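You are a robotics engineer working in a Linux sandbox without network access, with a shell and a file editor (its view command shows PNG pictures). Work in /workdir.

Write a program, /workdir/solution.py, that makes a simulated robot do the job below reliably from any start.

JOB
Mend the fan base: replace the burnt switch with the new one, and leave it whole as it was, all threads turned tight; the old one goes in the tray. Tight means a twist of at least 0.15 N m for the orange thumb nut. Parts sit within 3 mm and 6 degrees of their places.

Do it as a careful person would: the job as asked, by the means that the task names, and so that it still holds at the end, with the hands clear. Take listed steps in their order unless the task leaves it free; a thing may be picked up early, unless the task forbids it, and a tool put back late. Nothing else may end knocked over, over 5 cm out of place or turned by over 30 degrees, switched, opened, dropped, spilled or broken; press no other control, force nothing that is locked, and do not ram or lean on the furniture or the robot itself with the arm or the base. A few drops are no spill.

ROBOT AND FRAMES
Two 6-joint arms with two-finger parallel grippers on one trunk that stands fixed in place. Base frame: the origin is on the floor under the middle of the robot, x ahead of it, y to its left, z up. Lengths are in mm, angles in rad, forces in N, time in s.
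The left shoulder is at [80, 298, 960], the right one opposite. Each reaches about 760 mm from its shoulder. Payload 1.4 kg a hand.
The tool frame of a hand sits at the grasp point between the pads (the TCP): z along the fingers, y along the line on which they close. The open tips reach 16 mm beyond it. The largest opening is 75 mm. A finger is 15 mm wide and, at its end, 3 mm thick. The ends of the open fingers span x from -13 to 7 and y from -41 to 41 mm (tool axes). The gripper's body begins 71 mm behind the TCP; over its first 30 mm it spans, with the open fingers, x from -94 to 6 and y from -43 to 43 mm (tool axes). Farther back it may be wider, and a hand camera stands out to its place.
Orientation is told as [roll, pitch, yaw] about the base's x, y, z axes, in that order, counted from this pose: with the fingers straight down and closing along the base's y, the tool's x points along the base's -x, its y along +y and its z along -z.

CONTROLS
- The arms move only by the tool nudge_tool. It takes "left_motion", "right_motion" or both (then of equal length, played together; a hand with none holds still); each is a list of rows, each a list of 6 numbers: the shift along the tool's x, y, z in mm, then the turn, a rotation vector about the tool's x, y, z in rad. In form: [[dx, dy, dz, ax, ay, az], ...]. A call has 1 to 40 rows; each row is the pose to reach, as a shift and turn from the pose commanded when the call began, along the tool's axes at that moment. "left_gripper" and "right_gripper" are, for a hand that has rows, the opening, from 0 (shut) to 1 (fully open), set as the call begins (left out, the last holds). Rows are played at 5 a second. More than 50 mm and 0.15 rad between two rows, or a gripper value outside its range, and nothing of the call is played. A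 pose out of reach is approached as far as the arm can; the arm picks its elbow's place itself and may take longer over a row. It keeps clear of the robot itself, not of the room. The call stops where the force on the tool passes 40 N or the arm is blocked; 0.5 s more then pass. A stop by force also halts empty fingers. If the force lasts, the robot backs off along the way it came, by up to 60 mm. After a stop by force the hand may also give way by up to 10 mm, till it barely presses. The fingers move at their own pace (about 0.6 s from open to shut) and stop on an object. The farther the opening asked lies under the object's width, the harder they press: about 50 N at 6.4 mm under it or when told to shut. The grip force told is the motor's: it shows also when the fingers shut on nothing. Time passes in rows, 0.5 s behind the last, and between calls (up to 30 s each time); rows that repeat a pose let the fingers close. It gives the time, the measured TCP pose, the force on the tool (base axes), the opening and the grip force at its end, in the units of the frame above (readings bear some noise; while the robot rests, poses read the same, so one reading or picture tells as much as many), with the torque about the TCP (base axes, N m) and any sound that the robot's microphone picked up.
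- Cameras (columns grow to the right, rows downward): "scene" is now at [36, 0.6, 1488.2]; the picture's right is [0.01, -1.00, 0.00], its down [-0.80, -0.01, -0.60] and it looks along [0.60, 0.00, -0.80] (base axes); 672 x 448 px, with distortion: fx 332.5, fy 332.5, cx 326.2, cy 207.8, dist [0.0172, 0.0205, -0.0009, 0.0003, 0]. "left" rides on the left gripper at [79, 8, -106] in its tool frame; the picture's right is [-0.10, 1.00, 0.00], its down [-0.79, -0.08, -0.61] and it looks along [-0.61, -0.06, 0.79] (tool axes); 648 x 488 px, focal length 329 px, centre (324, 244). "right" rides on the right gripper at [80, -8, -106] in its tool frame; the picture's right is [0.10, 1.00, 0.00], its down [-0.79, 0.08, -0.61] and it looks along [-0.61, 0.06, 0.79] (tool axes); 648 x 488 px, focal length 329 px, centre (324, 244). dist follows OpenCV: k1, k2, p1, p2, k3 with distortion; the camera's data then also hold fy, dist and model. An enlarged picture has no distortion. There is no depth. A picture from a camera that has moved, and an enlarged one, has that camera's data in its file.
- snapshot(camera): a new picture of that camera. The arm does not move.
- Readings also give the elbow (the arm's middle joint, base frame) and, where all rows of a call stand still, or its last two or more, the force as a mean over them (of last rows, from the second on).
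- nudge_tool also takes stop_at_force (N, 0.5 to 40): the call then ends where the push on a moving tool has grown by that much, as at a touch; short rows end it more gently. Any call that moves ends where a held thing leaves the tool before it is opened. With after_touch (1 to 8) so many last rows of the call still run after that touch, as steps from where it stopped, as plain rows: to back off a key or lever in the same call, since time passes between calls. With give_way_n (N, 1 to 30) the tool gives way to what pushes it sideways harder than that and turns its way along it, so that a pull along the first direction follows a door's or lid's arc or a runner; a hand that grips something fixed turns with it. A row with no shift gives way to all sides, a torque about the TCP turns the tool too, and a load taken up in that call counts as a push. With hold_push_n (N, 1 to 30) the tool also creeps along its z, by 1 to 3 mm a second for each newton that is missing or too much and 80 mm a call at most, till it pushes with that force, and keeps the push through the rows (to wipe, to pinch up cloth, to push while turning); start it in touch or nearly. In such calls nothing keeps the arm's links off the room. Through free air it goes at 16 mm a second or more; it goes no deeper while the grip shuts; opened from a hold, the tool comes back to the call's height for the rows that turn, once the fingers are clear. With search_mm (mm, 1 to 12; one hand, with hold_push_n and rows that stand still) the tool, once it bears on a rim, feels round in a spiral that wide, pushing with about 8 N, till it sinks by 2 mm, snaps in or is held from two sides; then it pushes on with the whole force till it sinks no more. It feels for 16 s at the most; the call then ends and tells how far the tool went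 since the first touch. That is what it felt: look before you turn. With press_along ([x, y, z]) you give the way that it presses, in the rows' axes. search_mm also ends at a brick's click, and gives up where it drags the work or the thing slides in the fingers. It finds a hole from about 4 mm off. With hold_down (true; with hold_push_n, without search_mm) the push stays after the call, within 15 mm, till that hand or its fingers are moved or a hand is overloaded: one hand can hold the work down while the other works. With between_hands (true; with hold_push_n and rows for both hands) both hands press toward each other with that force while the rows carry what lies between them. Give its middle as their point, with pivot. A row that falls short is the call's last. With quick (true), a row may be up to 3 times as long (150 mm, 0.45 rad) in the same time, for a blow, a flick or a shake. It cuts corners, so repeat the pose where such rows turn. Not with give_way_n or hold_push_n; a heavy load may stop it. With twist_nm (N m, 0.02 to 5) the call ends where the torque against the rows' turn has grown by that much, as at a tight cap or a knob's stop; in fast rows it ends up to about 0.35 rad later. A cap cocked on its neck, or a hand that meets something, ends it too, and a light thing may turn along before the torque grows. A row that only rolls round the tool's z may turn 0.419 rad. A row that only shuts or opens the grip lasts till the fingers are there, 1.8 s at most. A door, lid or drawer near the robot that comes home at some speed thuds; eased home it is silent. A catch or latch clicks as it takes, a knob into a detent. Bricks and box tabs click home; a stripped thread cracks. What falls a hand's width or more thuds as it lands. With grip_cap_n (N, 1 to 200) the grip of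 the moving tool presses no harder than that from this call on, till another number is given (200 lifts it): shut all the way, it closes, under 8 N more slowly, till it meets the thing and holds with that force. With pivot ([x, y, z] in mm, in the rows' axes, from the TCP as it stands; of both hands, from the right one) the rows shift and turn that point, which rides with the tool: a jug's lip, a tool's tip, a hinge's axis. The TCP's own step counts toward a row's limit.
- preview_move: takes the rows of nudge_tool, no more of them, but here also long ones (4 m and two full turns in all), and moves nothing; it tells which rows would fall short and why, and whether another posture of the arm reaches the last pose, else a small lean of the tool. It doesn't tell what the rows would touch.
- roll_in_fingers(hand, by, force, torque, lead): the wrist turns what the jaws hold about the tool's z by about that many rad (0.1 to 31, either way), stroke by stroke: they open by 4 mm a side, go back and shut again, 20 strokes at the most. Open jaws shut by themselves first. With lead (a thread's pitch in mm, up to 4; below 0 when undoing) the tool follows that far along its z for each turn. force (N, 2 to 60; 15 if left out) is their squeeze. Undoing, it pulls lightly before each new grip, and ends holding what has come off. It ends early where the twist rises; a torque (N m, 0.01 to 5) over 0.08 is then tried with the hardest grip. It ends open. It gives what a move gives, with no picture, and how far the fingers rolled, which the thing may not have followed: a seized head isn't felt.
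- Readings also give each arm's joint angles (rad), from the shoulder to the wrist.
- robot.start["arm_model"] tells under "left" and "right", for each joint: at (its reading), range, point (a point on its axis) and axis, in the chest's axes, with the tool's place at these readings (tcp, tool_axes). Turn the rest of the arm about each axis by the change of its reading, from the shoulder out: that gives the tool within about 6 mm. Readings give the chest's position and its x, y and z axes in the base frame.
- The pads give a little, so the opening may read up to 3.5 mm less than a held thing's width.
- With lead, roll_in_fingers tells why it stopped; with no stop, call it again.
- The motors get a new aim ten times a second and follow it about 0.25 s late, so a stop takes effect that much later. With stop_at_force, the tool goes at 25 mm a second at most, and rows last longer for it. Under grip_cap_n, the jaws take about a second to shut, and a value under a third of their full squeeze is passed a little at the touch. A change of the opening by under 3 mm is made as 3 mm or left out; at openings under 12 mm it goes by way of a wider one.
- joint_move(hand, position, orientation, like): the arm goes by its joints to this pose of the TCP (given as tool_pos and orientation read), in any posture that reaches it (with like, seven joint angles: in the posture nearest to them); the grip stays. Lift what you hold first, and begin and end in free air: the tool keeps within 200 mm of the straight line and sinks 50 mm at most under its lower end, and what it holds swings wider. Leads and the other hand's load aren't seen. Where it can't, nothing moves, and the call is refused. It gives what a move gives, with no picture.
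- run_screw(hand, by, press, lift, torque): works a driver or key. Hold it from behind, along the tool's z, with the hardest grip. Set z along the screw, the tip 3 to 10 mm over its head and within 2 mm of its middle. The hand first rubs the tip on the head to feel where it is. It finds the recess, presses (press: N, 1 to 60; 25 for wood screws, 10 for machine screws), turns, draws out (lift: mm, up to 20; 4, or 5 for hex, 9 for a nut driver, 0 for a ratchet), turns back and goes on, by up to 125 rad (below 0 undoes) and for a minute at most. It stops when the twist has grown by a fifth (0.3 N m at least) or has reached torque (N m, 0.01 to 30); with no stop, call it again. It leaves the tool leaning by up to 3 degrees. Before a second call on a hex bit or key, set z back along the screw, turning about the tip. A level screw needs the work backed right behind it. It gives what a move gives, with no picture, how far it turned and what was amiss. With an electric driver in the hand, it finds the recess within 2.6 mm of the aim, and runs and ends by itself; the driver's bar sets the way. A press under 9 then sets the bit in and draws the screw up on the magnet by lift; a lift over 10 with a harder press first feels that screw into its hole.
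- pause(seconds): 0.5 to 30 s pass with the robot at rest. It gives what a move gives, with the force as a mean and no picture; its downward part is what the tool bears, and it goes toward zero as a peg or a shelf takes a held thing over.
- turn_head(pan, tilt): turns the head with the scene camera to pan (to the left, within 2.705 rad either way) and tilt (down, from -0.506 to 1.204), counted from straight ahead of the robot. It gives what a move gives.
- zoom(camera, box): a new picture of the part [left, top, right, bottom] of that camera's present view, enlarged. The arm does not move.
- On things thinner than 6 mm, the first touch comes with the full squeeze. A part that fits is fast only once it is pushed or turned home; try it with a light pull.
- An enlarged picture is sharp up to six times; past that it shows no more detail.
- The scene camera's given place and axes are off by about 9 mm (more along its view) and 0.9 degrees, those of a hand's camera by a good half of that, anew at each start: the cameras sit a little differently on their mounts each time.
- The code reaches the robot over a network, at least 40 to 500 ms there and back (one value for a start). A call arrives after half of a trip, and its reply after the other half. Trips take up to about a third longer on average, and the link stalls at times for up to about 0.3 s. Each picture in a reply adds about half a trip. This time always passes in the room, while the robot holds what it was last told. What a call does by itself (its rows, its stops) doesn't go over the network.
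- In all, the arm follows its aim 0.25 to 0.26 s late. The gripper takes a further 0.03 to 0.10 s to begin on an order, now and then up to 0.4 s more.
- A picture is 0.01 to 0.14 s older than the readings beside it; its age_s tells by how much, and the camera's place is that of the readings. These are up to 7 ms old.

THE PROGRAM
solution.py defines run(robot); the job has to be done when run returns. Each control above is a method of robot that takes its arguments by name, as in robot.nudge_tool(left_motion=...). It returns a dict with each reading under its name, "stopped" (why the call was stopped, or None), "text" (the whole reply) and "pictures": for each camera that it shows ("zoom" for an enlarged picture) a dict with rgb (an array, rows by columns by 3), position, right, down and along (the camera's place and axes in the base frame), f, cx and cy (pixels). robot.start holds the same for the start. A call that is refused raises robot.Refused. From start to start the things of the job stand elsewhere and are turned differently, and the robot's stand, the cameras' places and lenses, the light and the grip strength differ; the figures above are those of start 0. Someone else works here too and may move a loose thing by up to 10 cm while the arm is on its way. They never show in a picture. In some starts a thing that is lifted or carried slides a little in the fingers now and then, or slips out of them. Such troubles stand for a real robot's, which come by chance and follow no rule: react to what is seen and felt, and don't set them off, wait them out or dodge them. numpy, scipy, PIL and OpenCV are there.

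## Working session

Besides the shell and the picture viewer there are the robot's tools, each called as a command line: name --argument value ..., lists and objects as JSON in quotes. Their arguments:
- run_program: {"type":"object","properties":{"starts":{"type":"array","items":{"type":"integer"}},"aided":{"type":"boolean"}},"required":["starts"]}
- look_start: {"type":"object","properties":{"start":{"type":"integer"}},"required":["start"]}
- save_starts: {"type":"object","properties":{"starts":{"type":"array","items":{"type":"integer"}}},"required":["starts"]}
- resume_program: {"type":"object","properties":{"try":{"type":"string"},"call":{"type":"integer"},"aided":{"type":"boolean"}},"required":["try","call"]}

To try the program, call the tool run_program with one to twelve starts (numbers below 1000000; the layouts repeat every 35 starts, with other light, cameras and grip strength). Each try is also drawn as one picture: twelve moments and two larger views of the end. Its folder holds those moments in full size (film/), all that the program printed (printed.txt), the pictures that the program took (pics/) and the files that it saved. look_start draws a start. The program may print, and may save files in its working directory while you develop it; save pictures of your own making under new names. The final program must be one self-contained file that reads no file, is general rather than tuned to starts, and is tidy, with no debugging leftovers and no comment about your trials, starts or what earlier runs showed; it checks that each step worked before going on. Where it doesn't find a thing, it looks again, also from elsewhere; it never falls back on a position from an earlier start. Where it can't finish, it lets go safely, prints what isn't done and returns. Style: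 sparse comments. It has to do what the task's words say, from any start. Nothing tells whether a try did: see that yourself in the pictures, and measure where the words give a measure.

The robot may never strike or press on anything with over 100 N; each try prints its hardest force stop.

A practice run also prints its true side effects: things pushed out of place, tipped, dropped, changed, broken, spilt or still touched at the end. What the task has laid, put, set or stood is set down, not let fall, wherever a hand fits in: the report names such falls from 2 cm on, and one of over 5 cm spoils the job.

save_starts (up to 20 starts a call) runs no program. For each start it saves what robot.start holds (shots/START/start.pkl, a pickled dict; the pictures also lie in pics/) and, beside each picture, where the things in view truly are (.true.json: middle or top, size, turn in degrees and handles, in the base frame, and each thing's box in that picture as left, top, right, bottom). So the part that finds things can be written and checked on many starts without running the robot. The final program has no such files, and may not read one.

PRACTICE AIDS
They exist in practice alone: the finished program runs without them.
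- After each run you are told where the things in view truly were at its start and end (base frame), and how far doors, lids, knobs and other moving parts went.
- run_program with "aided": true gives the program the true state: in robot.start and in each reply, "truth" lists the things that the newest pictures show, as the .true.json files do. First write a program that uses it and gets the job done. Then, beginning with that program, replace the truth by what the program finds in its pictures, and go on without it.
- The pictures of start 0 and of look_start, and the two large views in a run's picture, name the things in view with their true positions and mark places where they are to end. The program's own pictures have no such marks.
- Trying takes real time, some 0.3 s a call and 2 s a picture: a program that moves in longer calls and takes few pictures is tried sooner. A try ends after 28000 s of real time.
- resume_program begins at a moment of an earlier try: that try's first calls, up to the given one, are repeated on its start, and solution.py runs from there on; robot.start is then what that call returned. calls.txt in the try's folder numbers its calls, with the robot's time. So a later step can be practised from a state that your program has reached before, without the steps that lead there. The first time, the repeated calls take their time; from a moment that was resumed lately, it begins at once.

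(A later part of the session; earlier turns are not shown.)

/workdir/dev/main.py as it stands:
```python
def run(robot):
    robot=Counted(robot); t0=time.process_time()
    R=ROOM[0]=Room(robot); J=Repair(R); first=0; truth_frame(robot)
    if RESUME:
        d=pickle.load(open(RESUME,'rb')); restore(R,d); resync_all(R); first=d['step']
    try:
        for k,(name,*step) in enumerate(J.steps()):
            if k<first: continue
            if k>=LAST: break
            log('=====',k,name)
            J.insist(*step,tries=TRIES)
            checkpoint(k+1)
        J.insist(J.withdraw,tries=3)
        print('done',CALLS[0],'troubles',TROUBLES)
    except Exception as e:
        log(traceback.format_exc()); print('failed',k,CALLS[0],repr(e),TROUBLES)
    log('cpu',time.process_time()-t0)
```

```bash
cd /workdir; cat src/j_job.py
```

```text
# ---------------------------------------------------------------- the job

TIGHT = 0.42  # as read; the joints' friction makes up about 0.1 N m of it
LIGHT_GRIP, HARD_GRIP = 25, 45


class Repair(Hands):
    """Takes the base apart, swaps the switches and puts it together again."""

    def insist(self, step, *things, tries=12):
        """Repeats a step until it reports that it is done."""
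        troubles = []
        for _ in range(3 * tries):
            try:
                if step(*things):
                    return
            except (Trouble, self.room.robot.Refused) as trouble:
                troubles.append(trouble)
                trace('trouble', trouble)  # DEV
                self.recover()
                if len(troubles) == tries:
                    break
        raise Trouble(troubles[-1] if troubles else 'it did not come right')

    def carry(self, part, goal_for):
        """Gets a part into a hand, and gives the place to leave it at if that is its goal; else leaves it on the way."""
        plan = Plan(self.room, part, goal_for(self.room, part))
        if part.arm is None:
            grip = plan.grip()
            if grip is None:
                part.lost = not part.seated
                raise Trouble(f'no hand can take the {part.name} to its place')
            if not self.take(part, *grip):
                return None
        target, last = plan.place()
        trace('place', part.name, target, last)  # DEV
        if last:
            return target
        self.put_down(part, target)
        return None

    def find(self, part):
        if part.lost:
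            self.search(part)

    def set_aside(self, part):
        self.find(part)
        if part.arm is None and self.room.lying(part, part.pose) is not None and self.room.out_of_the_way(part):
            part.reserved = []
            return True
        target = self.carry(part, parking)
        if target is not None:
            self.put_down(part, target)
        return False

    def discard(self, part):
        self.find(part)
        if not self.room.in_tray(part):
            target = self.carry(part, tray_floor)
            if target is not None:
                self.put_down(part, target, in_tray=True)
        return self.room.in_tray(part)

    # ------------------------------------------------------------ seating

    def align(self, part, home, height, near):
        """Brings a held part to that height over its seat."""
        arm = part.arm
        for k in range(3):
            arm.aim = raised(home, height) @ inv(part.in_hand)
            arm.settle(arm.aim, 0.75 * near)
            self.observe(part)
            arm.aim = raised(home, height) @ inv(part.in_hand)
            miss = arm.miss(arm.aim)
            if np.linalg.norm(miss[:2]) < near and abs(miss[2]) < 3 and np.linalg.norm(miss[3:]) < (1 + near / 2) * DEG:
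                return

    def lower(self, part, home, aside):
        """Lowers a part through the narrow places over its seat; gives whether it got through."""
        arm, nut, mouth = part.arm, part in self.room.nuts, part.mouths[-1]
        self.align(part, home @ shift(*aside), part.mouths[0] + 4, 1.2)
        arm.heard = ''
        arm.aim = arm.sink(arm.aim, part.mouths[0] + 18, 4 if nut else 5)
        if nut or (part is self.room.cover and (arm.pose @ part.in_hand - home)[2, 3] > mouth / 2):
            arm.feel_in()
            self.measure(part)
        off = (arm.pose @ part.in_hand - home)[:3, 3]
        trace('enter', part.name, arm.pose @ part.in_hand, off[2])  # DEV
        return off[2] < mouth and np.linalg.norm(off[:2]) < 7 if nut else off[2] < mouth / 2

    def enter(self, part, home):
        """Brings a held part into its seat. One that does not go in is set down, to be gripped anew."""
        arm = part.arm
        self.travel(arm, raised(home, part.lift) @ inv(part.in_hand))
        for aside in [(0, 0), (0, 0), (1.5, 0), (-1.5, 0), (0, 1.5), (0, -1.5)]:
            self.observe(part)
            if self.lower(part, home, aside):
                return
            arm.follow([raised(arm.pose, part.mouths[0] - part.mouths[-1] + 9), raised(home, part.lift) @ inv(part.in_hand)], rest=1, step=5)
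        arm.shunned.append(arm.aim)
        self.set_aside(part)
        raise Trouble(f'the {part.name} does not go into its seat')

    def put_back(self, part):
        self.find(part)
        home = self.carry(part, in_seat)
        if home is None:
            return False
        arm = part.arm
        self.enter(part, home)
        if 'snap' not in arm.heard:
            arm.sink(arm.aim, 26, part.push)
        fast, arm.heard = part is not self.room.new or 'snap' in arm.heard, ''
        self.let_go(part)
        return self.check_seat(arm, part, home) and fast

    def check_seat(self, arm, part, expected):
        part.pose = expected
        self.confirm(arm, part, 2)
        trace('seat', part.name, part.seated, part.turns)  # DEV
        return part.seated

    # ------------------------------------------------------------ thumb nuts

    def at_nut(self, nut, tools, more=0.):
        return raised(tools, PITCH * np.clip(nut.turns, 0, THREAD) + more)

    def come_to(self, nut, arm, stroke):
        """Brings the open hand down round a nut on its stud."""
        self.use(arm)
        self.travel(arm, raised(stroke[-1], 24), nut.opening(nut.widths[0]))
        self.orient(arm)
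        arm.follow(raised(stroke[::-1], 24), rest=1, turn=0.15)
        if not self.orient(arm):
            raise Trouble('the base is not to be seen')
        arm.aim = self.at_nut(nut, stroke[0])
        arm.settle(arm.aim, 1.2, 18)
        # Should the turning be broken off, the nut has to be looked at anew.
        nut.lost = True

    def turn(self, nut, arm, stroke, force, **stop):
        """Grips a nut and turns it; gives the part of the stroke that was made before the twist rose."""
        if arm.follow(self.at_nut(nut, stroke), 0, wait=1, turn=0.15, grip_cap_n=force, **stop):
            stroke = stroke[:np.clip(np.argmin([gap(T, arm.pose)[1] for T in stroke]) + 1, 2, len(stroke) - 1)]
        nut.turns += sweep(stroke)
        self.check_grip(arm, nut, nut.widths[0])
        return stroke

    def swing_back(self, nut, arm, stroke):
        begin = self.at_nut(nut, stroke[0])
        arm.follow([*self.at_nut(nut, stroke[::-1], 3), begin], nut.opening(nut.widths[0]), wait=1, turn=0.15)
        miss = np.linalg.norm(arm.miss(begin)[:3])
        if miss > 10:
            raise Trouble(f'the fingers caught on something by the {nut.name}')
        arm.steer(begin, [0.6, 0.6, 0.6, 0, 0, 0])
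        if miss > 2.5:
            arm.settle(begin, 1.5)

    def lift_off(self, nut, arm, stroke):
        """Pulls lightly at the nut at the end of a stroke, and keeps it if it comes off."""
        held = self.between_pads(arm, nut, arm.pose @ inv(stroke[-1]) @ turned(nut.home, 2 * np.pi * sweep(stroke)))
        if not arm.pull(7):
            return False
        self.hold(arm, nut, held, nut.widths[0])
        arm.shut(nut.squeeze)
        arm.follow([raised(stroke[-1], nut.lift)], rest=1, step=8)
        self.measure(nut)
        return True

    def undo(self, nut):
        arm, stroke = stroke_for(self.room, nut)
        self.come_to(nut, arm, stroke)
        while nut.turns < 2 * THREAD:
            self.turn(nut, arm, stroke, LIGHT_GRIP if nut.turns > 0.6 else HARD_GRIP)
            if nut.turns > THREAD - 0.3 and self.lift_off(nut, arm, stroke):
                return
            self.swing_back(nut, arm, stroke)
        raise Trouble(f'the {nut.name} does not come off')

    def take_off(self, nut):
        self.find(nut)
        if nut.seated:
            self.undo(nut)
        return self.set_aside(nut)

    def start_thread(self, nut):
        """Sets a nut on its stud and gives it a first turn under a light push."""
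        home = self.carry(nut, on_stud)
        if home is None:
            return
        arm = nut.arm
        self.enter(nut, home)
        pressed = arm.sink(raised(arm.pose, 2), 14, nut.push)
        stroke = about(nut, np.arange(22) * -8 * DEG)
        costs = ease(arm, self.room.terrain(), stroke @ home @ inv(nut.in_hand), nut.opening(nut.width), 18)
        stroke = stroke[:max(7, np.r_[costs > 4, True].argmax())] @ pressed
        arm.follow(stroke, turn=0.15)
        trace('started', arm.pose @ nut.in_hand)  # DEV
        self.let_go(nut)
        if self.check_seat(arm, nut, raised(nut.home, THREAD * PITCH)):
            nut.turns = THREAD + sweep(stroke)

    def tighten(self, nut, arm, stroke):
        """Turns on slowly with a hard grip; gives whether the nut got tight."""
        arm.shut(HARD_GRIP)
        self.check_grip(arm, nut, nut.widths[0])
        stroke = about(nut, np.arange(min(20, int(-sweep(stroke) * 120))) * -3 * DEG) @ stroke[0]
        for k, T in enumerate(stroke[1:], 2):
            arm.follow([self.at_nut(nut, T)])
            if arm.torque[2] > TIGHT:
                arm.follow([self.at_nut(nut, stroke[k - 2])], nut.opening(nut.widths[0]), wait=1)
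                return True
        nut.turns += sweep(stroke)
        self.swing_back(nut, arm, stroke)
        return False

    def put_on(self, nut):
        self.find(nut)
        if not nut.seated:
            self.start_thread(nut)
            return False
        arm, stroke = stroke_for(self.room, nut)
        stroke, proof = stroke[::-1], nut.turns - 1
        self.come_to(nut, arm, stroke)
        while nut.turns > -2.5:
            made = self.turn(nut, arm, stroke, LIGHT_GRIP, twist_nm=0.15)
            if nut.turns < proof:
                proof = -np.inf
                if self.lift_off(nut, arm, made):
                    raise Trouble(f'the {nut.name} has not caught its thread')
            self.swing_back(nut, arm, made)
            if len(made) < len(stroke) and self.tighten(nut, arm, stroke):
                trace('tight', nut.turns)  # DEV
                arm.follow([raised(arm.pose, 22)], rest=1, step=8)
                if self.check_seat(arm, nut, nut.home) and nut.turns < 2.5:
                    return True
                if nut.seated:
                    self.undo(nut)
                raise Trouble(f'the {nut.name} binds before it is down')
        raise Trouble(f'the {nut.name} does not get tight')

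    # ------------------------------------------------------------ all of it

    def get_ready(self):
        room = self.room
        for arm in room.arms:
            if arm.frame is None:
                arm.calibrate(View(room.robot.start['pictures'][arm.hand]))
        for arm in sorted(room.arms, key=lambda arm: arm.pose[2, 3]):
            self.rest(arm)
        if not room.top.any():
            room.survey()
        self.search(room.new)
        for part in (room.cover, room.battery):
            goal = parking(room, part)
            plan = Plan(room, part, goal, room.parts)
            costs = (plan.costs(part.home[None], True) + plan.costs(goal.poses)).min((1, 2)) + goal.costs
            part.reserved = placed(part.shape.solids, goal.poses[costs.argmin()])
        return True

    def withdraw(self):
        """Sets down what a hand still holds, and takes the hands away."""
        for part in self.room.parts:
            if part.arm:
                self.set_aside(part)
                return False
        for arm in self.room.arms:
            self.rest(arm)
        return True

    def steps(self):
        room = self.room
        return [('find the parts', self.get_ready),
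                *[(f'take off the {nut.name}', self.take_off, nut) for nut in room.nuts],
                ('take off the cover', self.set_aside, room.cover),
                ('take out the battery', self.set_aside, room.battery),
                ('put the burnt switch in the tray', self.discard, room.burnt),
                ('fit the new switch', self.put_back, room.new),
                ('put the battery back', self.put_back, room.battery),
                ('put the cover back', self.put_back, room.cover),
                *[(f'screw on the {nut.name}', self.put_on, nut) for nut in room.nuts]]


def run(robot):
    repair = Repair(Room(robot))
    steps = repair.steps()
    for k, (_, *step) in enumerate(steps):
        try:
            repair.insist(*step)
        except Trouble as trouble:
            print(f'Stopped: {trouble}. Not done: {"; ".join(left[0] for left in steps[k:])}.')
            break
    else:
        print('The switch is replaced and the base is whole again.')
    try:
        repair.insist(repair.withdraw, tries=3)
    except Trouble as trouble:
        print(f'The hands are not clear: {trouble}.')
```

```bash
cd /workdir; cat src/h_plan.py
```

```text
# ---------------------------------------------------------------- planning

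ALL_ROUND = grid_moves(turns=np.arange(24) * 15 * DEG)
STOPOVER, BLIND = 2.5, 1.5
# For tight spots: the cost of a grip that is off the middle, shallower, rolled, begun with less opening, or askew.
GRIP_CHANGES = [(abs(x) + 0.4 * z + abs(roll) / 0.1 + narrower / 6 + abs(askew) / 0.1, x,
                 shift(z=12 - z) @ pose(rz(askew) @ rx(roll)) @ shift(z=-12), narrower, askew)
                for (narrower, askew), x, z, roll in itertools.product([(0, 0), (6, 0), (0, 0.35), (0, -0.35)],
                                                                       (0, 1, -1, 2, -2), (0, 2.5), (0, 0.14, -0.14))]


def guard_cost(readings, skin):
    """The robot keeps its hands off its own shelf, going by its readings."""
    cost, near = np.zeros(len(readings)), readings[:, 0, 3] < SHELF.corners[:, 0].max() + 150
    P = skin @ readings[near, :3, :3].transpose(0, 2, 1) + readings[near, None, :3, 3]
    apart = (np.abs(P - SHELF.middle) - np.ptp(SHELF.corners, axis=0) / 2).max(2).min(1)
    cost[near] = np.where(apart < 3, np.inf, 5 * np.exp(-np.maximum(apart, 0) / 8))
    return cost


def ease(arm, terrain, tools, width, lift):
    """The cost of each tool pose; infinite where the arm cannot come down to it from lift above."""
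    cost = np.full(len(tools), np.inf)
    high = raised(tools, lift)
    spare = np.minimum(arm.spare(tools), np.maximum(arm.spare(high), arm.spare(leaned(arm.hand, high, 3 * DEG))))
    k = np.flatnonzero(spare > 0)
    if len(k) == 0:
        return cost
    skin, q = hand_skin(arm.hand, width), arm.joints_for(tools[k])
    tips, body = skin[skin[:, 2] > -12], skin[skin[:, 2] <= -12]
    readings, (_, hinge, wrist) = arm_points(arm.hand, q)
    cost[k] = np.exp(-spare[k] / 0.09) + 1.5 * np.exp((Q_LOW[2] - q[:, 2]) / 0.1) + guard_cost(readings, skin)
    cost[k[np.minimum(terrain.above(wrist, 44), terrain.above(hinge, 44)) < 48]] = np.inf
    for points, margin, least, price in ((tips, 2, 0.5, np.inf), (body, 0, 0, np.inf), (body, 2, 2, 3), (tips, 6, 0.5, 0.5)):
        k = np.flatnonzero(np.isfinite(cost))
        cost[k[terrain.gaps(tools[k], points, margin) < least]] += price
    for margin, weight in ((6, 1.), (14, 0.5)):
        cost[k] += weight * np.exp(-np.maximum(terrain.gaps(tools[k], body, margin), -4) / 7)
    for T in arm.shunned:
        like = np.einsum('nij,ij->n', tools[:, :3, :3], T[:3, :3]) > 1 + 2 * np.cos(12 * DEG)
        cost += 1.5 * (like & (np.linalg.norm(tools[:, :3, 3] - T[:3, 3], axis=1) < 40))
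    return cost


def leaning(tools):
    return np.arccos(np.clip(-tools[..., 2, 2], -1, 1))


def route(arm, terrain, goal, skin):
    """Tool poses that lead to the goal, as low as they can and clear of everything."""
    start = arm.pose
    first, last = arm.joints_for(start), arm.joints_for(goal)
    count = int(2 + max(gap(start, goal)[0] / 18, np.abs(last - first).max() / 0.09))
    t = np.linspace(0, 1, count)[:, None]
    swept = arm.pose_at(first + t * (last - first))
    line = start[:3, 3] + t * (goal[:3, 3] - start[:3, 3])
    aside = np.cross(UP, line[-1] - line[0])
    best = (np.inf, None)
    for places in [swept[:, :3, 3]] + [line + bulge * np.sin(np.pi * t) * aside for bulge in (0, .2, -.2, .4, -.4)]:
        path = swept.copy()
        path[:, :3, 3] = places
        for _ in range(2):
            lowest = path[:, 2, 3] + np.maximum(22 - terrain.gaps(path, skin, 20), 0)
            path[:, 2, 3] = np.minimum(np.maximum.accumulate(lowest), np.maximum.accumulate(lowest[::-1])[::-1])
            q = np.clip(arm.joints_for(path, 0.4), Q_LOW - 0.05, Q_HIGH + 0.05)
            path = arm.pose_at(q)
        steps = np.linalg.norm(np.diff(np.r_[line[:1], path[:, :3, 3], line[-1:]], axis=0), axis=1)
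        room = terrain.gaps(path, skin, 10).min()
        cost = steps.sum() + 3 * path[:, 2, 3].mean() + 40 * max(15 - room, 0) + 2 * (steps[0] + steps[-1])
        smooth = (np.abs(np.diff(q, axis=0)).max(1) < 0.25 + steps[1:-1] / 200).all()
        if room > 3 and smooth and cost < best[0]:
            best = (cost, path)
    if best[1] is None:
        arm.shunned.append(goal)
        raise Trouble(f'the {arm.hand} hand finds no free way')
    return list(best[1])


def vantage(room, arm, point, distance, but=()):
    """A tool pose from which the hand's camera looks at a point from about that far."""
    toward = np.arctan2(*(point - shoulder(arm.hand))[1::-1])
    tries, costs = [], []
    for turn, lean, far in itertools.product(span(1.5, 0.25), np.arange(-0.5, 0.7, 0.1), (1, 1.25, 1.5, 1.8, 2.2)):
        R = tool_axes(toward + turn, lean)
        tries.append(pose(R, point - R @ (arm.mount[:3, 3] + far * distance * unit([-0.4, 0, 0.92]))))
        costs.append(far + 0.1 * abs(turn) + 0.3 * abs(lean))
    tries, terrain = np.array(tries), room.terrain()
    costs += ease(arm, terrain, tries, 75, 0) + 9 * (terrain.gaps(tries, hand_skin(arm.hand, 75), 20) < 25)
    solids = room.solids(but) + room.trunk()[:1]
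    around, best = point + np.r_[[6 * UP], outline(10, 10, 0)], (None, np.inf)
    for k in np.argsort(costs)[:(costs < 9).sum()]:
        if costs[k] < best[1]:
            hidden = behind(solids, apply(tries[k], arm.mount[:3, 3]), around)
            cost = np.inf if hidden[0] else costs[k] + 2 * hidden.mean()
            best = min(best, (tries[k], cost), key=lambda pair: pair[1])
    return best


class Goal:
    """Poses at which a part may end, with their costs; suits tells which tool poses may leave it there."""

    def __init__(self, poses, costs=0., fine=False, suits=None):
        self.poses, self.costs, self.fine, self.suits = np.array(poses), np.zeros(len(poses)) + costs, fine, suits


def free_places(room, part, rests, wish, count):
    """Poses on the bare table, at the spots that cost least by their room and by wish, and those costs."""
    taken = room.solids([part]) + [s for other in room.parts if other is not part for s in other.reserved]
    room_left = ndimage.distance_transform_edt(room.bare & ~footprint(taken)) * CELL
    spots = np.dstack(np.meshgrid(MAP_X[::8], MAP_Y[::8], [room.table], indexing='ij')).reshape(-1, 3)
    inner = np.ptp(part.shape.corners[:, :2], axis=0).min() / 2
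    free = room_left[cells(spots)] - inner
    reach = np.min([np.abs(np.linalg.norm((spots - shoulder(hand))[:, :2], axis=1) - 370) for hand in SIDE], 0)
    brink = ndimage.distance_transform_edt(room.top)[cells(spots)] * CELL - min(inner, 30)
    costs = wish(spots) + np.exp(-free / 30) + 2.5 * np.exp(-brink / 35) + (reach / (220 if part.small else 110)) ** 2
    costs[free < 12] = np.inf
    chosen = []
    for k in np.argsort(costs)[:np.isfinite(costs).sum()]:
        if len(chosen) < count and all(np.linalg.norm(spots[k] - spots[other]) > 40 for other in chosen):
            chosen.append(k)
    poses, prices = [], []
    for rest in rests:
        rest = shift(*-apply(rest, part.shape.middle)[:2]) @ rest
        for k, T in itertools.product(chosen, ALL_ROUND @ rest):
            T = shift(*spots[k]) @ T
            if room_left[cells(apply(T, part.skin))].min() > 8:
                poses.append(T)
                prices.append(costs[k])
    return np.reshape(poses, (-1, 4, 4)), np.array(prices)


class Plan:
    """The cheapest way to get a part to its goal, putting it down in between for another grip or hand if need be."""

    def __init__(self, room, part, goal, but=()):
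        self.room, self.arms, self.part, self.goal = room, room.arms, part, goal
        self.terrain = room.terrain([part, *but])
        self.usable = np.where(part.usable, 0, np.inf)
        self.held = (self.costs(goal.poses, goal.fine, goal.suits) + goal.costs[:, None, None]).min(0, initial=np.inf) + self.usable
        self.stops = None

    def add_stops(self):
        """Works out the cost of going on from each stopover, and lowers that of holding the part by each grip."""
        if self.stops is not None:
            return
        part, ends = self.part, (self.part.middle, self.goal.poses[self.goal.costs.argmin(), :3, 3])
        self.stops, prices = free_places(self.room, part, part.rests[:3], lambda P: sum(np.linalg.norm(P - e, axis=1) for e in ends) / 900, 36)
        self.slack = np.array([part.slack_at(T) for T in self.stops])
        take = self.costs(self.stops)
        rings = take.reshape(len(take), len(self.arms), -1, part.ring)
        give = np.min([np.roll(rings, k, 3).reshape(take.shape) + self.tilting(k * part.step, 0)[:, None, None] for k in range(-2, 3)], 0)
        for _ in range(3):
            self.onward = STOPOVER + prices + (take + self.held).min((1, 2))
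            self.held = np.minimum(self.held, (give + self.onward[:, None, None]).min(0, initial=np.inf) + self.usable)

    def tilting(self, angle, more):
        return np.where(abs(angle) <= self.slack + more, 0.4 * (angle / self.slack) ** 2, np.inf)

    def price(self, arm, tools, opening, fine, suits):
        """The cost of holding the part with the tool at each pose."""
        cost = np.full(len(tools), np.inf)
        k = (np.abs(tools[:, 2, 1]) < 0.45) & (tools[:, 2, 2] < -0.45)
        if suits is not None:
            k[k] = suits(arm, tools[k])
        cost[k] = ease(arm, self.terrain, tools[k], opening, self.part.lift if fine else 40)
        k = np.isfinite(cost) & (not fine)
        cost[k] += BLIND * (self.terrain.gaps(tools[k], SIGHT_LINE, 2) < 0)
        return cost + (3 if fine else 0.5) * leaning(tools) ** 2 + 3 * tools[:, 2, 1] ** 2

    def costs(self, poses, fine=False, suits=None, change=np.eye(4), narrower=0):
        """By pose, arm and grip."""
        part = self.part
        costs = np.empty((len(poses), len(self.arms), len(part.grips)))
        for (a, arm), width in itertools.product(enumerate(self.arms), set(part.widths)):
            k = part.widths == width
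            tools = (poses[:, None] @ (part.grips[k] @ change)).reshape(-1, 4, 4)
            costs[:, a, k] = self.price(arm, tools, part.opening(width) - narrower, fine, suits).reshape(len(poses), k.sum())
        return costs + (part.widths != part.widths[0]) * (3 if fine else 0.1)

    def grip(self):
        """The arm, the grip, its width and the opening with which to take the part from where it lies, if there are any."""
        part = self.part
        take = self.costs(part.pose[None], part.seated)[0]
        if not (take + self.held).min() < (take + self.usable).min() + self.held.min() + STOPOVER:
            self.add_stops()
        best = (np.inf, None)
        for penalty, aside, change, narrower, askew in GRIP_CHANGES[:1 if part.seated else None]:
            if penalty + self.held.min() < best[0] and (part.twins == 1 or not askew):
                change = shift(aside * (3 if part.small else 15)) @ change
                costs = self.costs(part.pose[None], part.seated, None, change, narrower)[0] + self.held + penalty
                a, g = np.unravel_index(costs.argmin(), costs.shape)
                if costs[a, g] < best[0]:
                    grip = part.grips[g] @ change
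                    width = np.ptp(part.shape.corners @ grip[:3, 1]) - 1 if askew else part.widths[g]
                    best = (costs[a, g], self.arms[a], grip, width, part.opening(part.widths[g]) - narrower)
        if best[1] is not None: trace('plan', self, *best)  # DEV
        return None if best[1] is None else best[1:]

    def leaving(self, tools, fine=False, suits=None):
        """The cost of letting go at each tool pose; a part that has slid up in the fingers may end just short of the table."""
        arm, opening = self.part.arm, self.part.opening(self.part.width)
        costs = self.price(arm, tools, opening, fine, suits)
        return costs if fine else np.minimum(costs, self.price(arm, raised(tools, 4), opening, fine, suits) + 1.5)

    def place(self):
        """Where to put the part that a hand holds, and whether that is the goal."""
        part, goal = self.part, self.goal
        grip = inv(part.in_hand)
        ends = self.leaving(goal.poses @ grip, goal.fine, goal.suits) + goal.costs
        best = (ends.min(), goal.poses[ends.argmin()], True)
        if best[0] < self.held.min() + STOPOVER:
            return best[1:]
        self.add_stops()
        for angle in span(2 * part.step, part.step / 2):
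            point = shift(*apply(part.in_hand, part.shape.middle))
            tools = self.stops @ grip @ point @ pose(ry(angle)) @ inv(point)
            costs = self.leaving(tools) + self.tilting(angle, 2 * DEG) + self.onward
            if costs.min(initial=np.inf) < best[0]:
                best = (costs.min(), tools[costs.argmin()] @ part.in_hand, False)
        if not np.isfinite(best[0]):
            raise Trouble(f'there is no place for the {part.name}')
        return best[1:]


def parking(room, part):
    """Places on the table for a part that is taken off the base."""
    def wish(P):
        crowd = sum(np.exp(-(np.linalg.norm(P - t.middle, axis=1) - part.shape.radius) / 70) for t in (room.new, room.tray) if t.pose is not None)
        return np.linalg.norm(P - part.home[:3, 3], axis=1) / 250 + 2 * crowd

    poses, costs = free_places(room, part, part.rests[:1], wish, 40)
    if len(poses) == 0:
        raise Trouble(f'there is no room for the {part.name}')
    return Goal(poses, costs)


def tray_floor(room, part):
    spots = room.tray.pose @ grid_moves((0, -22, 22), zs=[4])
    rests = [shift(*-apply(rest, part.shape.middle)[:2]) @ rest for rest in part.rests]
    return Goal([S @ T @ rest for S in spots for T in ALL_ROUND for rest in rests], np.repeat([0, 0.5, 0.5], len(ALL_ROUND) * len(rests)))


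def in_seat(room, part):
    return Goal([part.home], fine=True)


def stroke_for(room, nut):
    """The arm that turns a nut best, and the tool poses of its anticlockwise stroke."""
    terrain, step = room.terrain([nut]), 8 * DEG
    best = (np.inf, None, None)
    for arm, g in itertools.product(room.arms, range(-8, 7)):
        tools = nut.home @ grid_moves(turns=np.arange(90) * step) @ nut.grips[g % nut.ring]
        costs = ease(arm, terrain, tools, nut.opening(nut.widths[0]), 18) / 2 + 2 * leaning(tools) ** 2
        for i, n in itertools.product(range(45), range(5, 26)):
            cost = costs[i:i + n].max() + 2 / ((n - 1) * step)
            if cost < best[0]:
                best = (cost, arm, tools[i:i + n])
    if best[1] is None:
        raise Trouble(f'no hand can turn the {nut.name}')
    return best[1:]


def sweep(stroke):
    """The anticlockwise turns that a stroke makes."""
    return (len(stroke) - 1) * heading(stroke[1] @ inv(stroke[0])) / (2 * np.pi)


def about(nut, angles):
    """The motions that turn things about a nut's stud."""
    return nut.home @ grid_moves(turns=angles) @ inv(nut.home)


def on_stud(room, nut):
    """The nut on its stud, held so that the hand can go on clockwise."""
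    terrain = room.terrain([nut])

    def suits(arm, tools):
        return np.all([ease(arm, terrain, M @ tools, nut.opening(nut.widths[0]), 18) < 4 for M in about(nut, [-24 * DEG, -48 * DEG])], 0)

    return Goal(nut.home @ grid_moves(turns=np.arange(45) * 8 * DEG), suits=suits)
```

```bash
cd /workdir; cat src/f_arm.py src/d_body.py
```

```text
# ---------------------------------------------------------------- one arm

STIFFNESS = 2.4
MOST_TRIM = np.array([12, 12, 12, .06, .06, .06])


def convincing(fit):
    return fit.count > 24 and fit.share > (0.4 if fit.count > 40 else 0.75)


class Arm:
    """Moves an arm by true poses. Its readings are off by joint angles and a shift, which pictures keep track of."""

    def __init__(self, robot, hand):
        self.robot, self.hand = robot, hand
        self.mount = TOLD_MOUNT[hand]
        self.error = np.zeros(9)
        self.doubt = np.diag(np.square([.02, .02, .02, .04, .04, .04, 8, 8, 11]))
        self.fixed_at = None
        self.trim = np.zeros(6)
        self.heard = ''
        self.resting = False
        self.frame, self.aim, self.shunned = None, None, []
        self.take(robot.start)
        self.cmd = self.reading

    def take(self, reply):
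        h = self.hand
        self.reply = reply
        self.reading = pose(Rotation.from_euler('xyz', reply[h + '_orientation']).as_matrix() @ FINGERS_DOWN, reply[h + '_tool_pos'])
        self.width = reply[h + '_width']
        self.force = np.array(reply.get(h + '_mean force', reply[h + '_wrist_force']), float)
        self.torque = np.array(reply[h + '_ft_torque'], float)
        self.heard += reply.get('heard') or ''

    def true_of(self, reading):
        return shift(*self.error[6:]) @ forward(self.hand, solve_arm(self.hand, reading) + self.error[:6])

    def joints_for(self, T, least_bend=0.):
        return solve_arm(self.hand, shift(*-self.error[6:]) @ T, least_bend) - self.error[:6]

    def pose_at(self, q):
        return shift(*self.error[6:]) @ forward(self.hand, q + self.error[:6])

    def reading_for(self, T):
        return forward(self.hand, self.joints_for(T))

    @property
    def pose(self):
        return self.true_of(self.reading)

    def spare(self, T):
        """The least travel that any joint has left at a pose; negative out of reach."""
        q = self.joints_for(T)
        return np.minimum(q - Q_LOW, Q_HIGH - q).min(-1)

    def rows(self, commands):
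        return {self.hand + '_motion': [untwist(inv(self.cmd) @ P).tolist() for P in commands]}

    def resync(self):
        """After a stop, the commanded pose is not quite the one that is read: makes it so."""
        h, reply, self.cmd = self.hand, self.reply, self.reading
        try:
            self.take(self.robot.joint_move(hand=h, position=reply[h + '_tool_pos'], orientation=reply[h + '_orientation'],
                                            like=reply[h + '_joint angles']))
        except self.robot.Refused as refusal:
            trace('refused', refusal)  # DEV
            pass

    def send(self, commands, grip=None, **options):
        """Plays the commands; gives True if a twist stop that was asked for ended them."""
        if grip is not None:
            options[self.hand + '_gripper'] = float(np.clip(grip / 75, 0, 1))
        self.resting = False
        for i in range(0, len(commands), 40):
            part = [eased(self.hand, P) for P in commands[i:i + 40]]
            reply = self.robot.nudge_tool(**self.rows(part), **options)
            self.take(reply)
            short = any(float(mm) > 2 for mm in re.findall(r'short by ([\d.]+) mm', reply['text']))
            self.cmd = part[-1]
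            trace('send', self, len(part), grip, options)  # DEV
            if reply['stopped'] or short:
                self.resync()
                if 'twist_nm' in options and any(word in (reply['stopped'] or '') for word in ('twist', 'torque')):
                    return True
                self.trim = np.zeros(6)
                raise Trouble(f"the {self.hand} arm: {reply['stopped'] or 'out of reach'}")
        return False

    def follow(self, poses, grip=None, wait=0, rest=0, step=25., turn=0.12, **options):
        """Goes through true poses on straight lines, after wait rows and before rest rows of standing still."""
        commands, last = [self.cmd] * wait, self.cmd
        for T in poses:
            R = self.reading_for(T)
            commands += between(last, pose(rot(self.trim[3:]) @ R[:3, :3], R[:3, 3] + self.trim[:3]), step, turn)
            last = commands[-1]
        return self.send(commands + [last] * rest, grip, **options)

    def shut(self, force):
        self.send([self.cmd] * 2, 0, grip_cap_n=force)

    def open(self, width):
        self.send([self.cmd] * 2, width)

    def miss(self, T):
        now = self.pose
        return np.r_[T[:3, 3] - now[:3, 3], rotvec(T[:3, :3] @ now[:3, :3].T)]

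    def steer(self, T, gains):
        self.trim = np.clip(self.trim + np.multiply(gains, self.miss(T)), -MOST_TRIM, MOST_TRIM)

    def settle(self, T, near=0.7, top=9.):
        """Comes down to a pose in steps, so that the joints' friction acts one way, and steers by the readings."""
        for limit in (2 * near, np.inf):
            for k, height in enumerate([*np.linspace(top, 0, max(4, int(top / 6))), 0, 0]):
                self.follow([raised(T, height)], rest=int(k == 0))
                miss = self.miss(T)
                if self.force[2] > 9 and -5 < miss[2] < -1 and np.linalg.norm(miss[:2]) < 2.5:
                    # Something bears the hand just short of the pose.
                    self.trim[2] += self.force[2] / STIFFNESS
                    self.follow([raised(T, height)])
                    return
                if self.force[2] > 16:
                    raise Trouble(f'the {self.hand} hand has met something on its way down')
                off, askew = np.abs(miss[:3]).max(), np.linalg.norm(miss[3:]) > DEG
                if height == 0 and off < near and not askew:
                    return
                self.steer(raised(T, height), 0.7 * np.array([1, 1, k > 0 and (height > 0 or miss[2] < 0)] + [askew] * 3))
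            if off < limit:
                return
            top = 9.

    def sink(self, T, depth, push, step=2.):
        """Goes down from T in steps until the upward force reaches push or something snaps; gives the pose then aimed at."""
        for down in np.arange(step, depth + step, step):
            height = self.pose[2, 3]
            self.follow([raised(T, -down)])
            if self.force[2] > push or 'snap' in self.heard:
                break
            if self.pose[2, 3] < height - step / 3:
                self.steer(T, [0.5, 0.5, 0, 0, 0, 0])
        return raised(T, -down)

    def feel_in(self):
        """Feels round under a light push until what is held drops over the peg that it bears on."""
        self.take(self.robot.nudge_tool(**self.rows([self.cmd] * 4), hold_push_n=6, search_mm=4, press_along=(-self.pose[2, :3]).tolist()))
        trace('felt', self.reply.get(f'the {self.hand} tool went since the first touch'), self.reply['stopped'])  # DEV
        self.resync()
        self.aim = self.pose

    def pull(self, force):
        """Draws upward with no more than that force; gives whether the hand came up."""
        command, height = self.cmd, self.pose[2, 3]
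        for up in np.arange(5, 24 + force / 1.5, 3):
            self.send([raised(command, up)])
            if self.force[2] < -force:
                break
            if self.pose[2, 3] > height + 6 and self.force[2] > -8:
                return True
        self.send([command])
        return False

    def relax(self):
        """Gives way until hardly any force is left."""
        for _ in range(4):
            self.send([shift(*np.clip(self.force / STIFFNESS, -15, 15)) @ self.cmd])
            if np.linalg.norm(self.force) < 4.5:
                return

    def picture(self, box=None):
        if box is None:
            view = View(self.robot.snapshot(camera=self.hand)['pictures'][self.hand], self.frame)
        else:
            view = View(self.robot.zoom(camera=self.hand, box=box)['pictures']['zoom'], self.frame)
        self.reading = view.reading = view.told @ inv(TOLD_MOUNT[self.hand])
        view.cam = self.pose @ self.mount
        view.hand = placed(hand_solids(self.width), inv(self.mount))
        return view

    def close_up(self, P, margin):
        """An enlarged picture of some points in the room."""
        frame = copy.copy(self.frame)
        frame.cam = self.pose @ self.mount
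        return self.picture(frame.box(P, margin))

    def calibrate(self, view):
        self.frame = view
        for _ in range(3):
            mount, share = find_mount(view, self.hand, self.width)
            trace('mount', self, mount, share)  # DEV
            if share > 0.5:
                self.mount = mount
                return True
            view = self.picture()
        return False

    def amend(self, by):
        """Takes in that the hand is truly that far from where it was thought to be."""
        self.error[6:] += by
        self.doubt[6:, 6:] += np.outer(by, by)

    def sight(self, view, shape, place, blockers, loose=np.zeros((6, 6)), good=convincing):
        """Corrects the arm's error by a thing in the view, whose place is known but for the covariance loose.

        Gives where the thing then is, or None if it is not seen."""
        doubt = self.doubt.copy()
        if self.fixed_at is not None:
            d, a = gap(self.fixed_at, view.reading)
            doubt += np.diag(np.square([.003] * 6 + [0.7] * 3)) * (0.2 + min(d / 100 + a, 3.))
        tool = self.true_of(view.reading)
        q = solve_arm(self.hand, view.reading) + self.error[:6]
        J = -adjoint(inv(place) @ tool) @ np.c_[jacobian(self.hand, q), np.r_[tool[:3, :3].T, np.zeros((3, 3))]]
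        own, back = J @ doubt @ J.T, inv(tool @ self.mount)
        fit = track(view, shape, back @ place, own + loose, placed(blockers, back))
        trace('sight', self, view, fit, back @ place, shape)  # DEV
        if not good(fit):
            return None
        place = place @ twist(loose @ np.linalg.solve(own + loose, untwist(inv(back @ place) @ fit.T)))
        for _ in range(3):
            seen = self.true_of(view.reading) @ self.mount @ fit.T
            self.error += doubt @ J.T @ np.linalg.solve(own, untwist(inv(place) @ seen))
        noise = np.linalg.inv(fit.info + 1e-9 * np.eye(6)) + loose + 1e-3 * own
        self.doubt = np.linalg.inv(np.linalg.inv(doubt) + J.T @ np.linalg.solve(noise, J))
        self.fixed_at = view.reading
        view.cam = self.true_of(view.reading) @ self.mount
        return place


# ---------------------------------------------------------------- finding shapes in pictures

class Shape:
    """Convex pieces, each with its colour (None: its edges are not looked for), and marks on them.

    rim: the edges by which it is looked for on the table. rough: how far the true surface strays from the pieces."""

    def __init__(self, pieces, step, marks=None, rim=None, rough=0.1):
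        self.pieces, self.marks, self.rim, self.rough = pieces, marks or Edges(), rim or marks, rough
        self.solids, self.colours = [s for s, _ in pieces], np.array([c or '' for _, c in pieces])
        self.corners = np.concatenate([s.corners for s in self.solids])
        self.middle = (self.corners.min(0) + self.corners.max(0)) / 2
        self.radius = np.linalg.norm(self.corners - self.middle, axis=1).max()
        rows = []
        for k in np.flatnonzero(self.colours):
            hull = ConvexHull(self.solids[k].corners)
            normals = hull.equations[:, :3]
            for (i, j), other in np.ndenumerate(hull.neighbors):
                if other > i and normals[i] @ normals[other] < 0.999:
                    a, b = hull.points[np.sort(np.delete(hull.simplices[i], j))]
                    n = max(1, round(np.linalg.norm(b - a) / step))
                    rows += [np.r_[a + (b - a) * (m + 0.75) / (n + 0.5), unit(b - a), normals[i], normals[other], k] for m in range(n)]
        self.rows = np.reshape(rows, (-1, 13))

    def edges(self, eye):
        """The outlines, folds and marks that are seen from a point."""
        P, D, N1, N2, owner = np.split(self.rows, [3, 6, 9, 12], 1)
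        sight = (eye - P) / np.linalg.norm(eye - P, axis=1, keepdims=True)
        a, b = (sight * N1).sum(1), (sight * N2).sum(1)
        rim = a * b < 0
        fold = (np.minimum(a, b) > 0.2) & ((N1 * N2).sum(1) < 0.6)
        P, D, out, colour, rim = (x[rim | fold] for x in (P, D, N1 + N2, self.colours[owner[:, 0].astype(int)], rim))
        plain = rim & (colour != 'grey')
        for s, c in self.pieces:
            plain &= ~((colour == c) & np.isfinite(s.entry(eye, P + 0.7 * out - eye)))
        e = Edges().add(P, D, -out * plain[:, None], np.where(plain, colour, 'grey')).join(self.marks)
        return e.only(~np.any([s.hides(eye, e.P, -0.15) for s in self.solids], 0))

    def paint(self, T, rays):
        """The colour that each of the camera's rays meets, with the shape at T in the camera's frame."""
        depth = np.array([s.entry(inv(T)[:3, 3], rays @ T[:3, :3]) for s in self.solids])
        return np.where(np.isfinite(depth.min(0)), self.colours[depth.argmin(0)], '')


def track(view, shape, expected, spread, blockers=()):
    """Fits a shape that is expected at a pose, within the spread; all is in the camera's frame."""
    def edges(T):
        return shape.edges(inv(T)[:3, 3]).seen(view, T, placed(blockers, T @ inv(expected)))

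    e = edges(expected)
    if len(e.P) < 12:
        return Fit(view, Edges(), expected, [], spread)
    root = np.linalg.cholesky(spread + 1e-10 * np.eye(6))
    J = edge_motion(view, e, expected, edge_normals(view, e, expected)) @ root
    sizes, modes = np.linalg.eigh(J.T @ J / len(J))
    sizes, modes = np.sqrt(np.maximum(sizes[2:], 1e-6)), root @ modes[:, 2:]
    step = 1.5
    while np.prod(2 * np.floor(2.5 * sizes / step) + 1) > 5000:
        step *= 1.15
    grid = np.reshape(np.meshgrid(*[span(np.floor(2.5 * s / step), 1) * step / s for s in sizes]), (4, -1)).T
    tries = expected @ twists(grid @ modes.T)
    scores = score_poses(view, e.thinned(140), tries, round(max(1., 0.6 * step), 1)) * np.exp(-0.015 * (grid ** 2).sum(1))
    fine = max(np.clip(view.f / 600, 1, 1.6), 1.5 * shape.rough * view.f / apply(expected, shape.middle)[2])
    fits = []
    for _ in range(3):
        k = scores.argmax()
        rough = Fit(view, edges(tries[k]), tries[k], [2 * step + 3, 1.5 * step + 2, step + 2], 3 * spread, expected)
        fits.append(Fit(view, edges(rough.T), rough.T, np.array([4, 3, 2, 2]) * fine, 2 * spread, expected))
        scores[np.linalg.norm((grid - grid[k]) * sizes, axis=1) < 2.5 * step] = 0
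        if fits[-1].share > 0.7:
            break
    return max(fits, key=lambda fit: fit.share * fit.count)


def window(view, shape, T, size, n):
    """A square grid of pixels round a shape, so many of its radii wide."""
    middle = apply(T, shape.middle)
    line = (np.arange(n) - (n - 1) / 2) * size * shape.radius * view.f / middle[2] / n
    return (view.project(middle) + np.dstack(np.meshgrid(line, line))).astype(np.float32)


def tints_in(view, shape, uv, depth, blockers):
    """The picture's colours on a grid of pixels; 0 where something stands before that depth."""
    clear = view.shows(view.rays(uv).reshape(-1, 3) * depth, blockers).reshape(uv.shape[:2])
    blur = max(0.3, (uv[0, 1, 0] - uv[0, 0, 0]) / 2.5)
    return {c: cv2.remap(cv2.GaussianBlur(view.tint(c), (0, 0), blur), uv, None, cv2.INTER_LINEAR) * clear
            for c in set(shape.colours) & set(TINTS)}


def stencil(painted, colour):
    """Weights that favour the colour where it is painted, and its absence just outside and where grey is."""
    own = (painted == colour).astype(np.float32)
    around = cv2.dilate(own, np.ones((5, 5))) * (painted == '') + (painted == 'grey') * (colour == 'blue') * 2
    return (own - 0.5 * around) * (0.5 if colour == 'dark' else 1)


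def likeness(view, shape, T, blockers=()):
    """From -1 to 1, how well the picture's colours agree with the shape at T."""
    uv = window(view, shape, T, 2.4, 40)
    painted = shape.paint(T, view.rays(uv))
    tints = tints_in(view, shape, uv, apply(T, shape.middle)[2] - 0.5 * shape.radius, blockers)
    pairs = [(stencil(painted, c) * (t != 0), t) for c, t in tints.items()]
    return sum((w * t).sum() for w, t in pairs) / (sum(np.abs(w).sum() for w, _ in pairs) + 10)


def likely_poses(view, shape, tries, blockers, count):
    """Slides each of the poses, which share a middle, over the picture's colours, and gives the best few."""
    middle = apply(tries[0], shape.middle)
    uv = window(view, shape, tries[0], 4.8, 56)
    tints = tints_in(view, shape, uv, middle[2] - shape.radius, blockers)
    rays = view.rays(uv[14:42, 14:42])
    found = []
    for T in tries:
        painted = shape.paint(T, rays)
        scores = sum(cv2.matchTemplate(t.astype(np.float32), stencil(painted, c).astype(np.float32), cv2.TM_CCORR) for c, t in tints.items())
        _, score, _, at = cv2.minMaxLoc(scores)
        found.append((score, shift(*(np.array(at) - 14) * 4.8 * shape.radius / 56) @ T))
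    best = []
    for _, T in sorted(found, key=lambda pair: -pair[0]):
        if len(best) < count and all(gap(T, other)[1] > 0.4 for other in best):
            best.append(T)
    return best
```

```bash
cd /workdir; cat dev/mk.sh dev/lg.sh dev/ev.sh; ls dev; sh dev/ev.sh 038_start62 | tail -40
```

```text
#!/bin/sh
# usage: mk.sh [resume pickle] ; env LAST, TRIES
cd /workdir
cat src/*.py dev/devlog.py > solution.py
echo "RESUME='$1'; LAST=${LAST:-99}; TRIES=${TRIES:-6}" >> solution.py
cat dev/main.py >> solution.py
#!/bin/sh
# lg.sh run from to  : log lines by call number
awk -v a=$2 -v b=$3 '{n=$1+0; if(n>0)c=n; if(c>=a&&c<=b)print}' runs/$1/log.txt | sed -e "s/; the commanded pose is now the measured one//; s/  */ /g; s/\[ /[/g; s/ \]/]/g; s/{'grip_cap_n': \([0-9]*\)}/cap\1/" | cut -c1-${4:-170}
#!/bin/sh
# ev.sh run [from] [to]: events only
sh /workdir/dev/lg.sh $1 ${2:-0} ${3:-99999} 400 | grep "=====\|TROUBLE\|PLAN\|PLACE\|SEAT\|ENTER\|TIGHT\|STARTED\|recognise\|search\|stopped" | sed -e 's/ thumb nut//; s/.* [lr] n[0-9]* .*stopped.: .\(.*\)/  & /; s/lag.*stopped.: /ST /' | cut -c1-${4:-125}
a.png
b.png
ba.py
devlog.py
ed.py
ev.sh
exp0.py
exp1.py
exp2.py
exp3.py
exp4.py
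exp5.py
exp6.py
fingerpar.pkl
io_.py
kin.py
lg.sh
lib.py
m1.pkl
m1.py
m2.pkl
m2.py
m3.pkl
m3.py
m4.py
m5.py
m6.py
m7.py
main.py
map.py
mk.sh
mkx.sh
mock.py
models.py
mont.py
off.py
scenes0.png
scenes1.png
scenes2.png
summ.py
t1.py
t10.py
t11.py
t12.py
t13.py
t14.py
t2.py
t3.py
t4.py
t5.py
t6.py
t7.py
t8.py
t9.py
vis.py
 266 recognise battery 0.14 0.73 
 267 recognise battery 0.19 0.59 
 268 recognise battery 0.45 0.18 
 300 TROUBLE the battery is not to be found
 309 recognise battery 0.14 0.73 
 310 recognise battery 0.19 0.59 
 311 recognise battery 0.45 0.11 
 343 TROUBLE the battery is not to be found
 352 recognise battery 0.14 0.72 
 353 recognise battery 0.13 0.69 
 354 recognise battery 0.4 0.25 
 386 TROUBLE the battery is not to be found
 395 recognise battery 0.14 0.71 
 396 recognise battery 0.19 0.6 
 397 recognise battery 0.46 0.3 
 429 TROUBLE the battery is not to be found
 439 recognise battery 0.14 0.73 
 440 recognise battery 0.13 0.68 
 441 recognise battery 0.45 0.24 
 473 TROUBLE the battery is not to be found
 479 recognise battery 0.14 0.71 
 480 recognise battery 0.13 0.65 
 481 recognise battery 0.42 0.21 
 513 TROUBLE the battery is not to be found
 519 recognise battery 0.14 0.71 
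 520 recognise battery 0.13 0.69 
 521 recognise battery 0.44 0.21 
 553 TROUBLE the battery is not to be found
 562 recognise battery 0.14 0.72 
 563 recognise battery 0.13 0.64 
 564 recognise battery 0.47 0.19 
 596 TROUBLE the battery is not to be found
 602 recognise battery 0.14 0.73 
 603 recognise battery 0.19 0.58 
 604 recognise battery 0.42 0.2 
 636 TROUBLE the battery is not to be found
 642 recognise battery 0.14 0.71 
 643 recognise battery 0.13 0.63 
 644 recognise battery 0.44 0.28 
 676 TROUBLE the battery is not to be found
```

```bash
cd /workdir; sh dev/lg.sh 038_start62 195 240 200 | head -80
```

```text
 195 520 l n1 [0.4 -1.1 115.6] lag [-2.4 0.2 3.] [-0.4 0.4 0.5] F [-0.2 -1.1 0.9] M [-0.02 0.03 0.01] w 52.6 
 196 521 l n1 [0. -1. 108.5] lag [-2.5 0.2 3.2] [-0.4 0.4 0.5] F [0.1 -0.4 1.6] M [-0.02 0.03 -0.01] w 52.6 
 197 522 l n1 [-0.6 -1. 101.3] lag [-3.1 0.2 3.1] [-0.3 0.4 0.5] F [-0.9 -0.1 2.] M [-0.04 0.02 0.04] w 52.6 
 198 522 l n1 [0. -0.7 94.4] lag [-2.8 0.5 3.] [-0.4 0.4 0.5] F [-0.2 -0.1 0.5] M [-0.02 0.02 0.02] w 52.6 
 199 523 l n1 [1.1 -1.3 88.1] lag [-1.7 0.1 3.3] [-0.4 0.3 0.5] F [-0.4 0.7 0.7] M [0. 0.08 0.02] w 52.6 
 200 524 l n1 [-0. -0.6 80.3] lag [-2.1 0.5 2.5] [-0.3 0.5 0.5] F [0.2 -0.6 0.6] M [0.02 0.03 0.01] w 52.6 
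 201 525 l n1 [0.1 -1. 80.1] lag [-2. 0.4 2.3] [-0.3 0.4 0.5] F [-2. -0.4 2.7] M [-0.01 -0.04 0.02] w 52.6 
 202 526 l n1 [0.1 -1. 80.1] lag [-2. 0.4 2.3] [-0.3 0.4 0.5] F [-2.3 0.2 2.7] M [-0.08 -0.06 0.02] w 52.6 
 203 528 l n2 g0 [0.6 0.1 79.9] lag [-1.5 1.5 2.1] [-0.1 0.4 0.5] F [-1.2 -0.1 3.6] M [-0.14 -0.18 0.07] w 30.6 cap40 
 204 529 l n1 [0.4 -1.7 81.6] lag [-1.7 -0.3 -1.2] [-0.2 0.5 0.4] F [-3.5 0.9 -3.7] M [0.01 -0.04 0.03] w 30.6 
 205 530 l n1 [0.4 -1.7 82.7] lag [-1.7 -0.3 -3.1] [-0.3 0.5 0.4] F [-2.1 0.8 -5.7] M [0.01 -0.03 0.04] w 30.6 
 206 531 l n1 [0.7 -1.4 83.5] lag [-1.4 -0. -5.3] [-0.3 0.5 0.4] F [-1. -0.3 -5.] M [0.02 -0.01 0.04] w 30.6 
 207 532 l n1 [0.4 -1.8 86.1] lag [-1.7 -0.4 -5.7] [-0.2 0.6 0.4] F [-0.4 0.2 -4.7] M [-0.01 -0.02 0.04] w 30.6 
 208 534 l n5 [0.5 -1.6 114.1] lag [-1.5 -0.2 -3.6] [-0.4 0.3 0.5] F [1.4 0. 0.5] M [0.08 0.02 0.01] w 23.8 {'stopped': 'stopped in row 5 (left hand): the held thing left the tool', 'stopped in row 5 
 209 TROUBLE the left arm: stopped in row 5 (left hand): the held thing left the tool
 210 536 l n2 g0 [0.5 -1.8 113.9] lag [0. -0.2 -0.2] [-0.1 -0.1 -0.1] F [2.8 -0.6 0.8] M [0.01 0. 0.02] w 23.8 cap40 
 211 measure battery 0.26 49 change [-0.3 0. 0.1] [-0.3 -6.6 0.7] TRUE [0. 1. 67.] t0 err [1.3 -1.5 54.5]
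 211 measure battery 0.3 63 change [5.9 0.1 -1.3] [-0.1 0.7 0.4] TRUE [0. 1. 67.] t0 err [1.3 3.7 55.9]
 211 likeness -0.0
 212 538 l n2 g34 [0.4 -1.8 113.8] lag [-0.1 -0.2 -0.3] [-0.1 0.1 -0.] F [1. -0.3 0.1] M [0.05 0.01 0.02] w 33.8 
 213 539 l n1 [1.2 -1.9 116.] lag [0.7 -0.3 -3.1] [-0.1 -0.1 0.] F [0.3 1.1 -1.] M [-0.02 0.01 0.03] w 33.8 
 214 540 l n1 [1.1 -2. 119.2] lag [0.6 -0.4 -2.9] [-0.1 0.1 -0.] F [0.4 -0.9 -1.6] M [0.03 -0.04 0.02] w 33.8 
 215 540 l n1 [1.4 -2. 122.1] lag [0.9 -0.4 -3.] [-0.1 0.1 -0.] F [-0.5 0.6 -1.8] M [-0.02 -0.01 0.01] w 33.8 
 216 542 l n4 [1.5 -2. 138.5] lag [0.1 0. -3.6] [0.1 0.1 -0.] F [0.4 -0.2 -1.5] M [0. 0. 0.] w 33.8 
 217 sight fan base 0.73 242 change [-0.1 -0.4 -1.4] [0.04 0.01 -0.11]
 218 548 l n26 [-222. 246.7 289.9] lag [0.5 1.1 -0.4] [0.3 -0.1 -0.8] F [-0.7 -0.3 -1.2] M [0.01 -0.03 -0.02] w 33.8 
 221 recognise battery 0.14 0.71 
 222 recognise battery 0.13 0.61 
 223 recognise battery 0.41 0.26 
 224 559 l n21 g75 [-72.1 26.7 209.7] lag [-3.2 -0.5 0.4] [-0.2 0.6 0.6] F [-2.4 -0.1 -0.5] M [0. 0.06 0.02] w 74.9 
 225 sight fan base 0.78 392 change [-1. 0.6 1.3] [0.23 0.15 0.16]
 226 563 l n13 g75 [-85.9 -106.9 210.] lag [0.6 -1.5 0.2] [-0.5 -0.4 0.4] F [-2.6 1.2 -1.] M [-0.02 -0.05 0.] w 74.9 
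 227 sight fan base 0.76 255 change [0.1 0.5 0.7] [0.21 -0.2 -0.06]
 228 572 l n35 g75 [-107.1 427.7 144.8] lag [2.6 0.4 1.3] [0.5 -0.4 -0.8] F [-1.9 -2.4 -0.5] M [0.03 0. 0.] w 74.9 
 229 sight fan base 0.0 0 change [-0. 0. 0.] [-0. 0. -0.]
 230 578 l n27 g75 [76.8 99.5 127.7] lag [0.6 1.5 0.9] [0.6 -0.1 0.5] F [-3.9 -1. -0.3] M [0.06 -0.02 0.02] w 74.9 
 231 sight fan base 0.79 330 change [0.4 -0.9 -1.2] [-0.44 -0.06 0.16]
 232 582 l n10 g75 [75.6 12.4 151.1] lag [1.6 -1.4 -1.] [-0.6 -0.4 -0.7] F [-1. -0.1 -0.8] M [-0.02 -0.04 -0.01] w 74.9 
 233 sight fan base 0.67 193 change [-1.1 -1.1 -1.1] [0.01 0.08 -0.29]
 234 589 l n28 [-223.2 246.4 289.] lag [0.7 1.2 -1.4] [-0.3 -0.1 -0.6] F [0.2 0.3 -1.2] M [0.01 -0.03 -0.05] w 74.9 
 235 598 r n39 g75 [-7.7 -213.5 143.4] lag [2.7 -0.1 1.3] [0.2 -0.5 -0.7] F [-2.2 -2.1 -0.1] M [0. -0.06 -0.01] w 74.9 
 236 sight fan base 0.84 392 change [-0.9 -2.5 -3.4] [-0.35 0.39 0.06]
 237 607 r n38 [-228.1 -748.9 289.] lag [0.5 -1.3 0.5] [-0.4 -0. -0.6] F [-1. 1.3 -1.3] M [-0.03 -0.04 -0.02] w 74.9 
 238 612 l n20 g75 [-1.1 162.2 165.9] lag [0. 1.7 1.8] [0.5 -0.2 0.4] F [-1.5 -0.6 0.1] M [0.02 0. 0.02] w 74.9 
 239 sight fan base 0.86 405 change [0.3 1.5 1.4] [-0.04 -0.09 0.38]
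 240 617 l n20 [-222.4 247.4 290.6] lag [1.4 1.1 -1.2] [-0.1 -0.6 -0.6] F [0. 0.4 -0.7] M [0.02 -0.02 -0.05] w 74.9 
```

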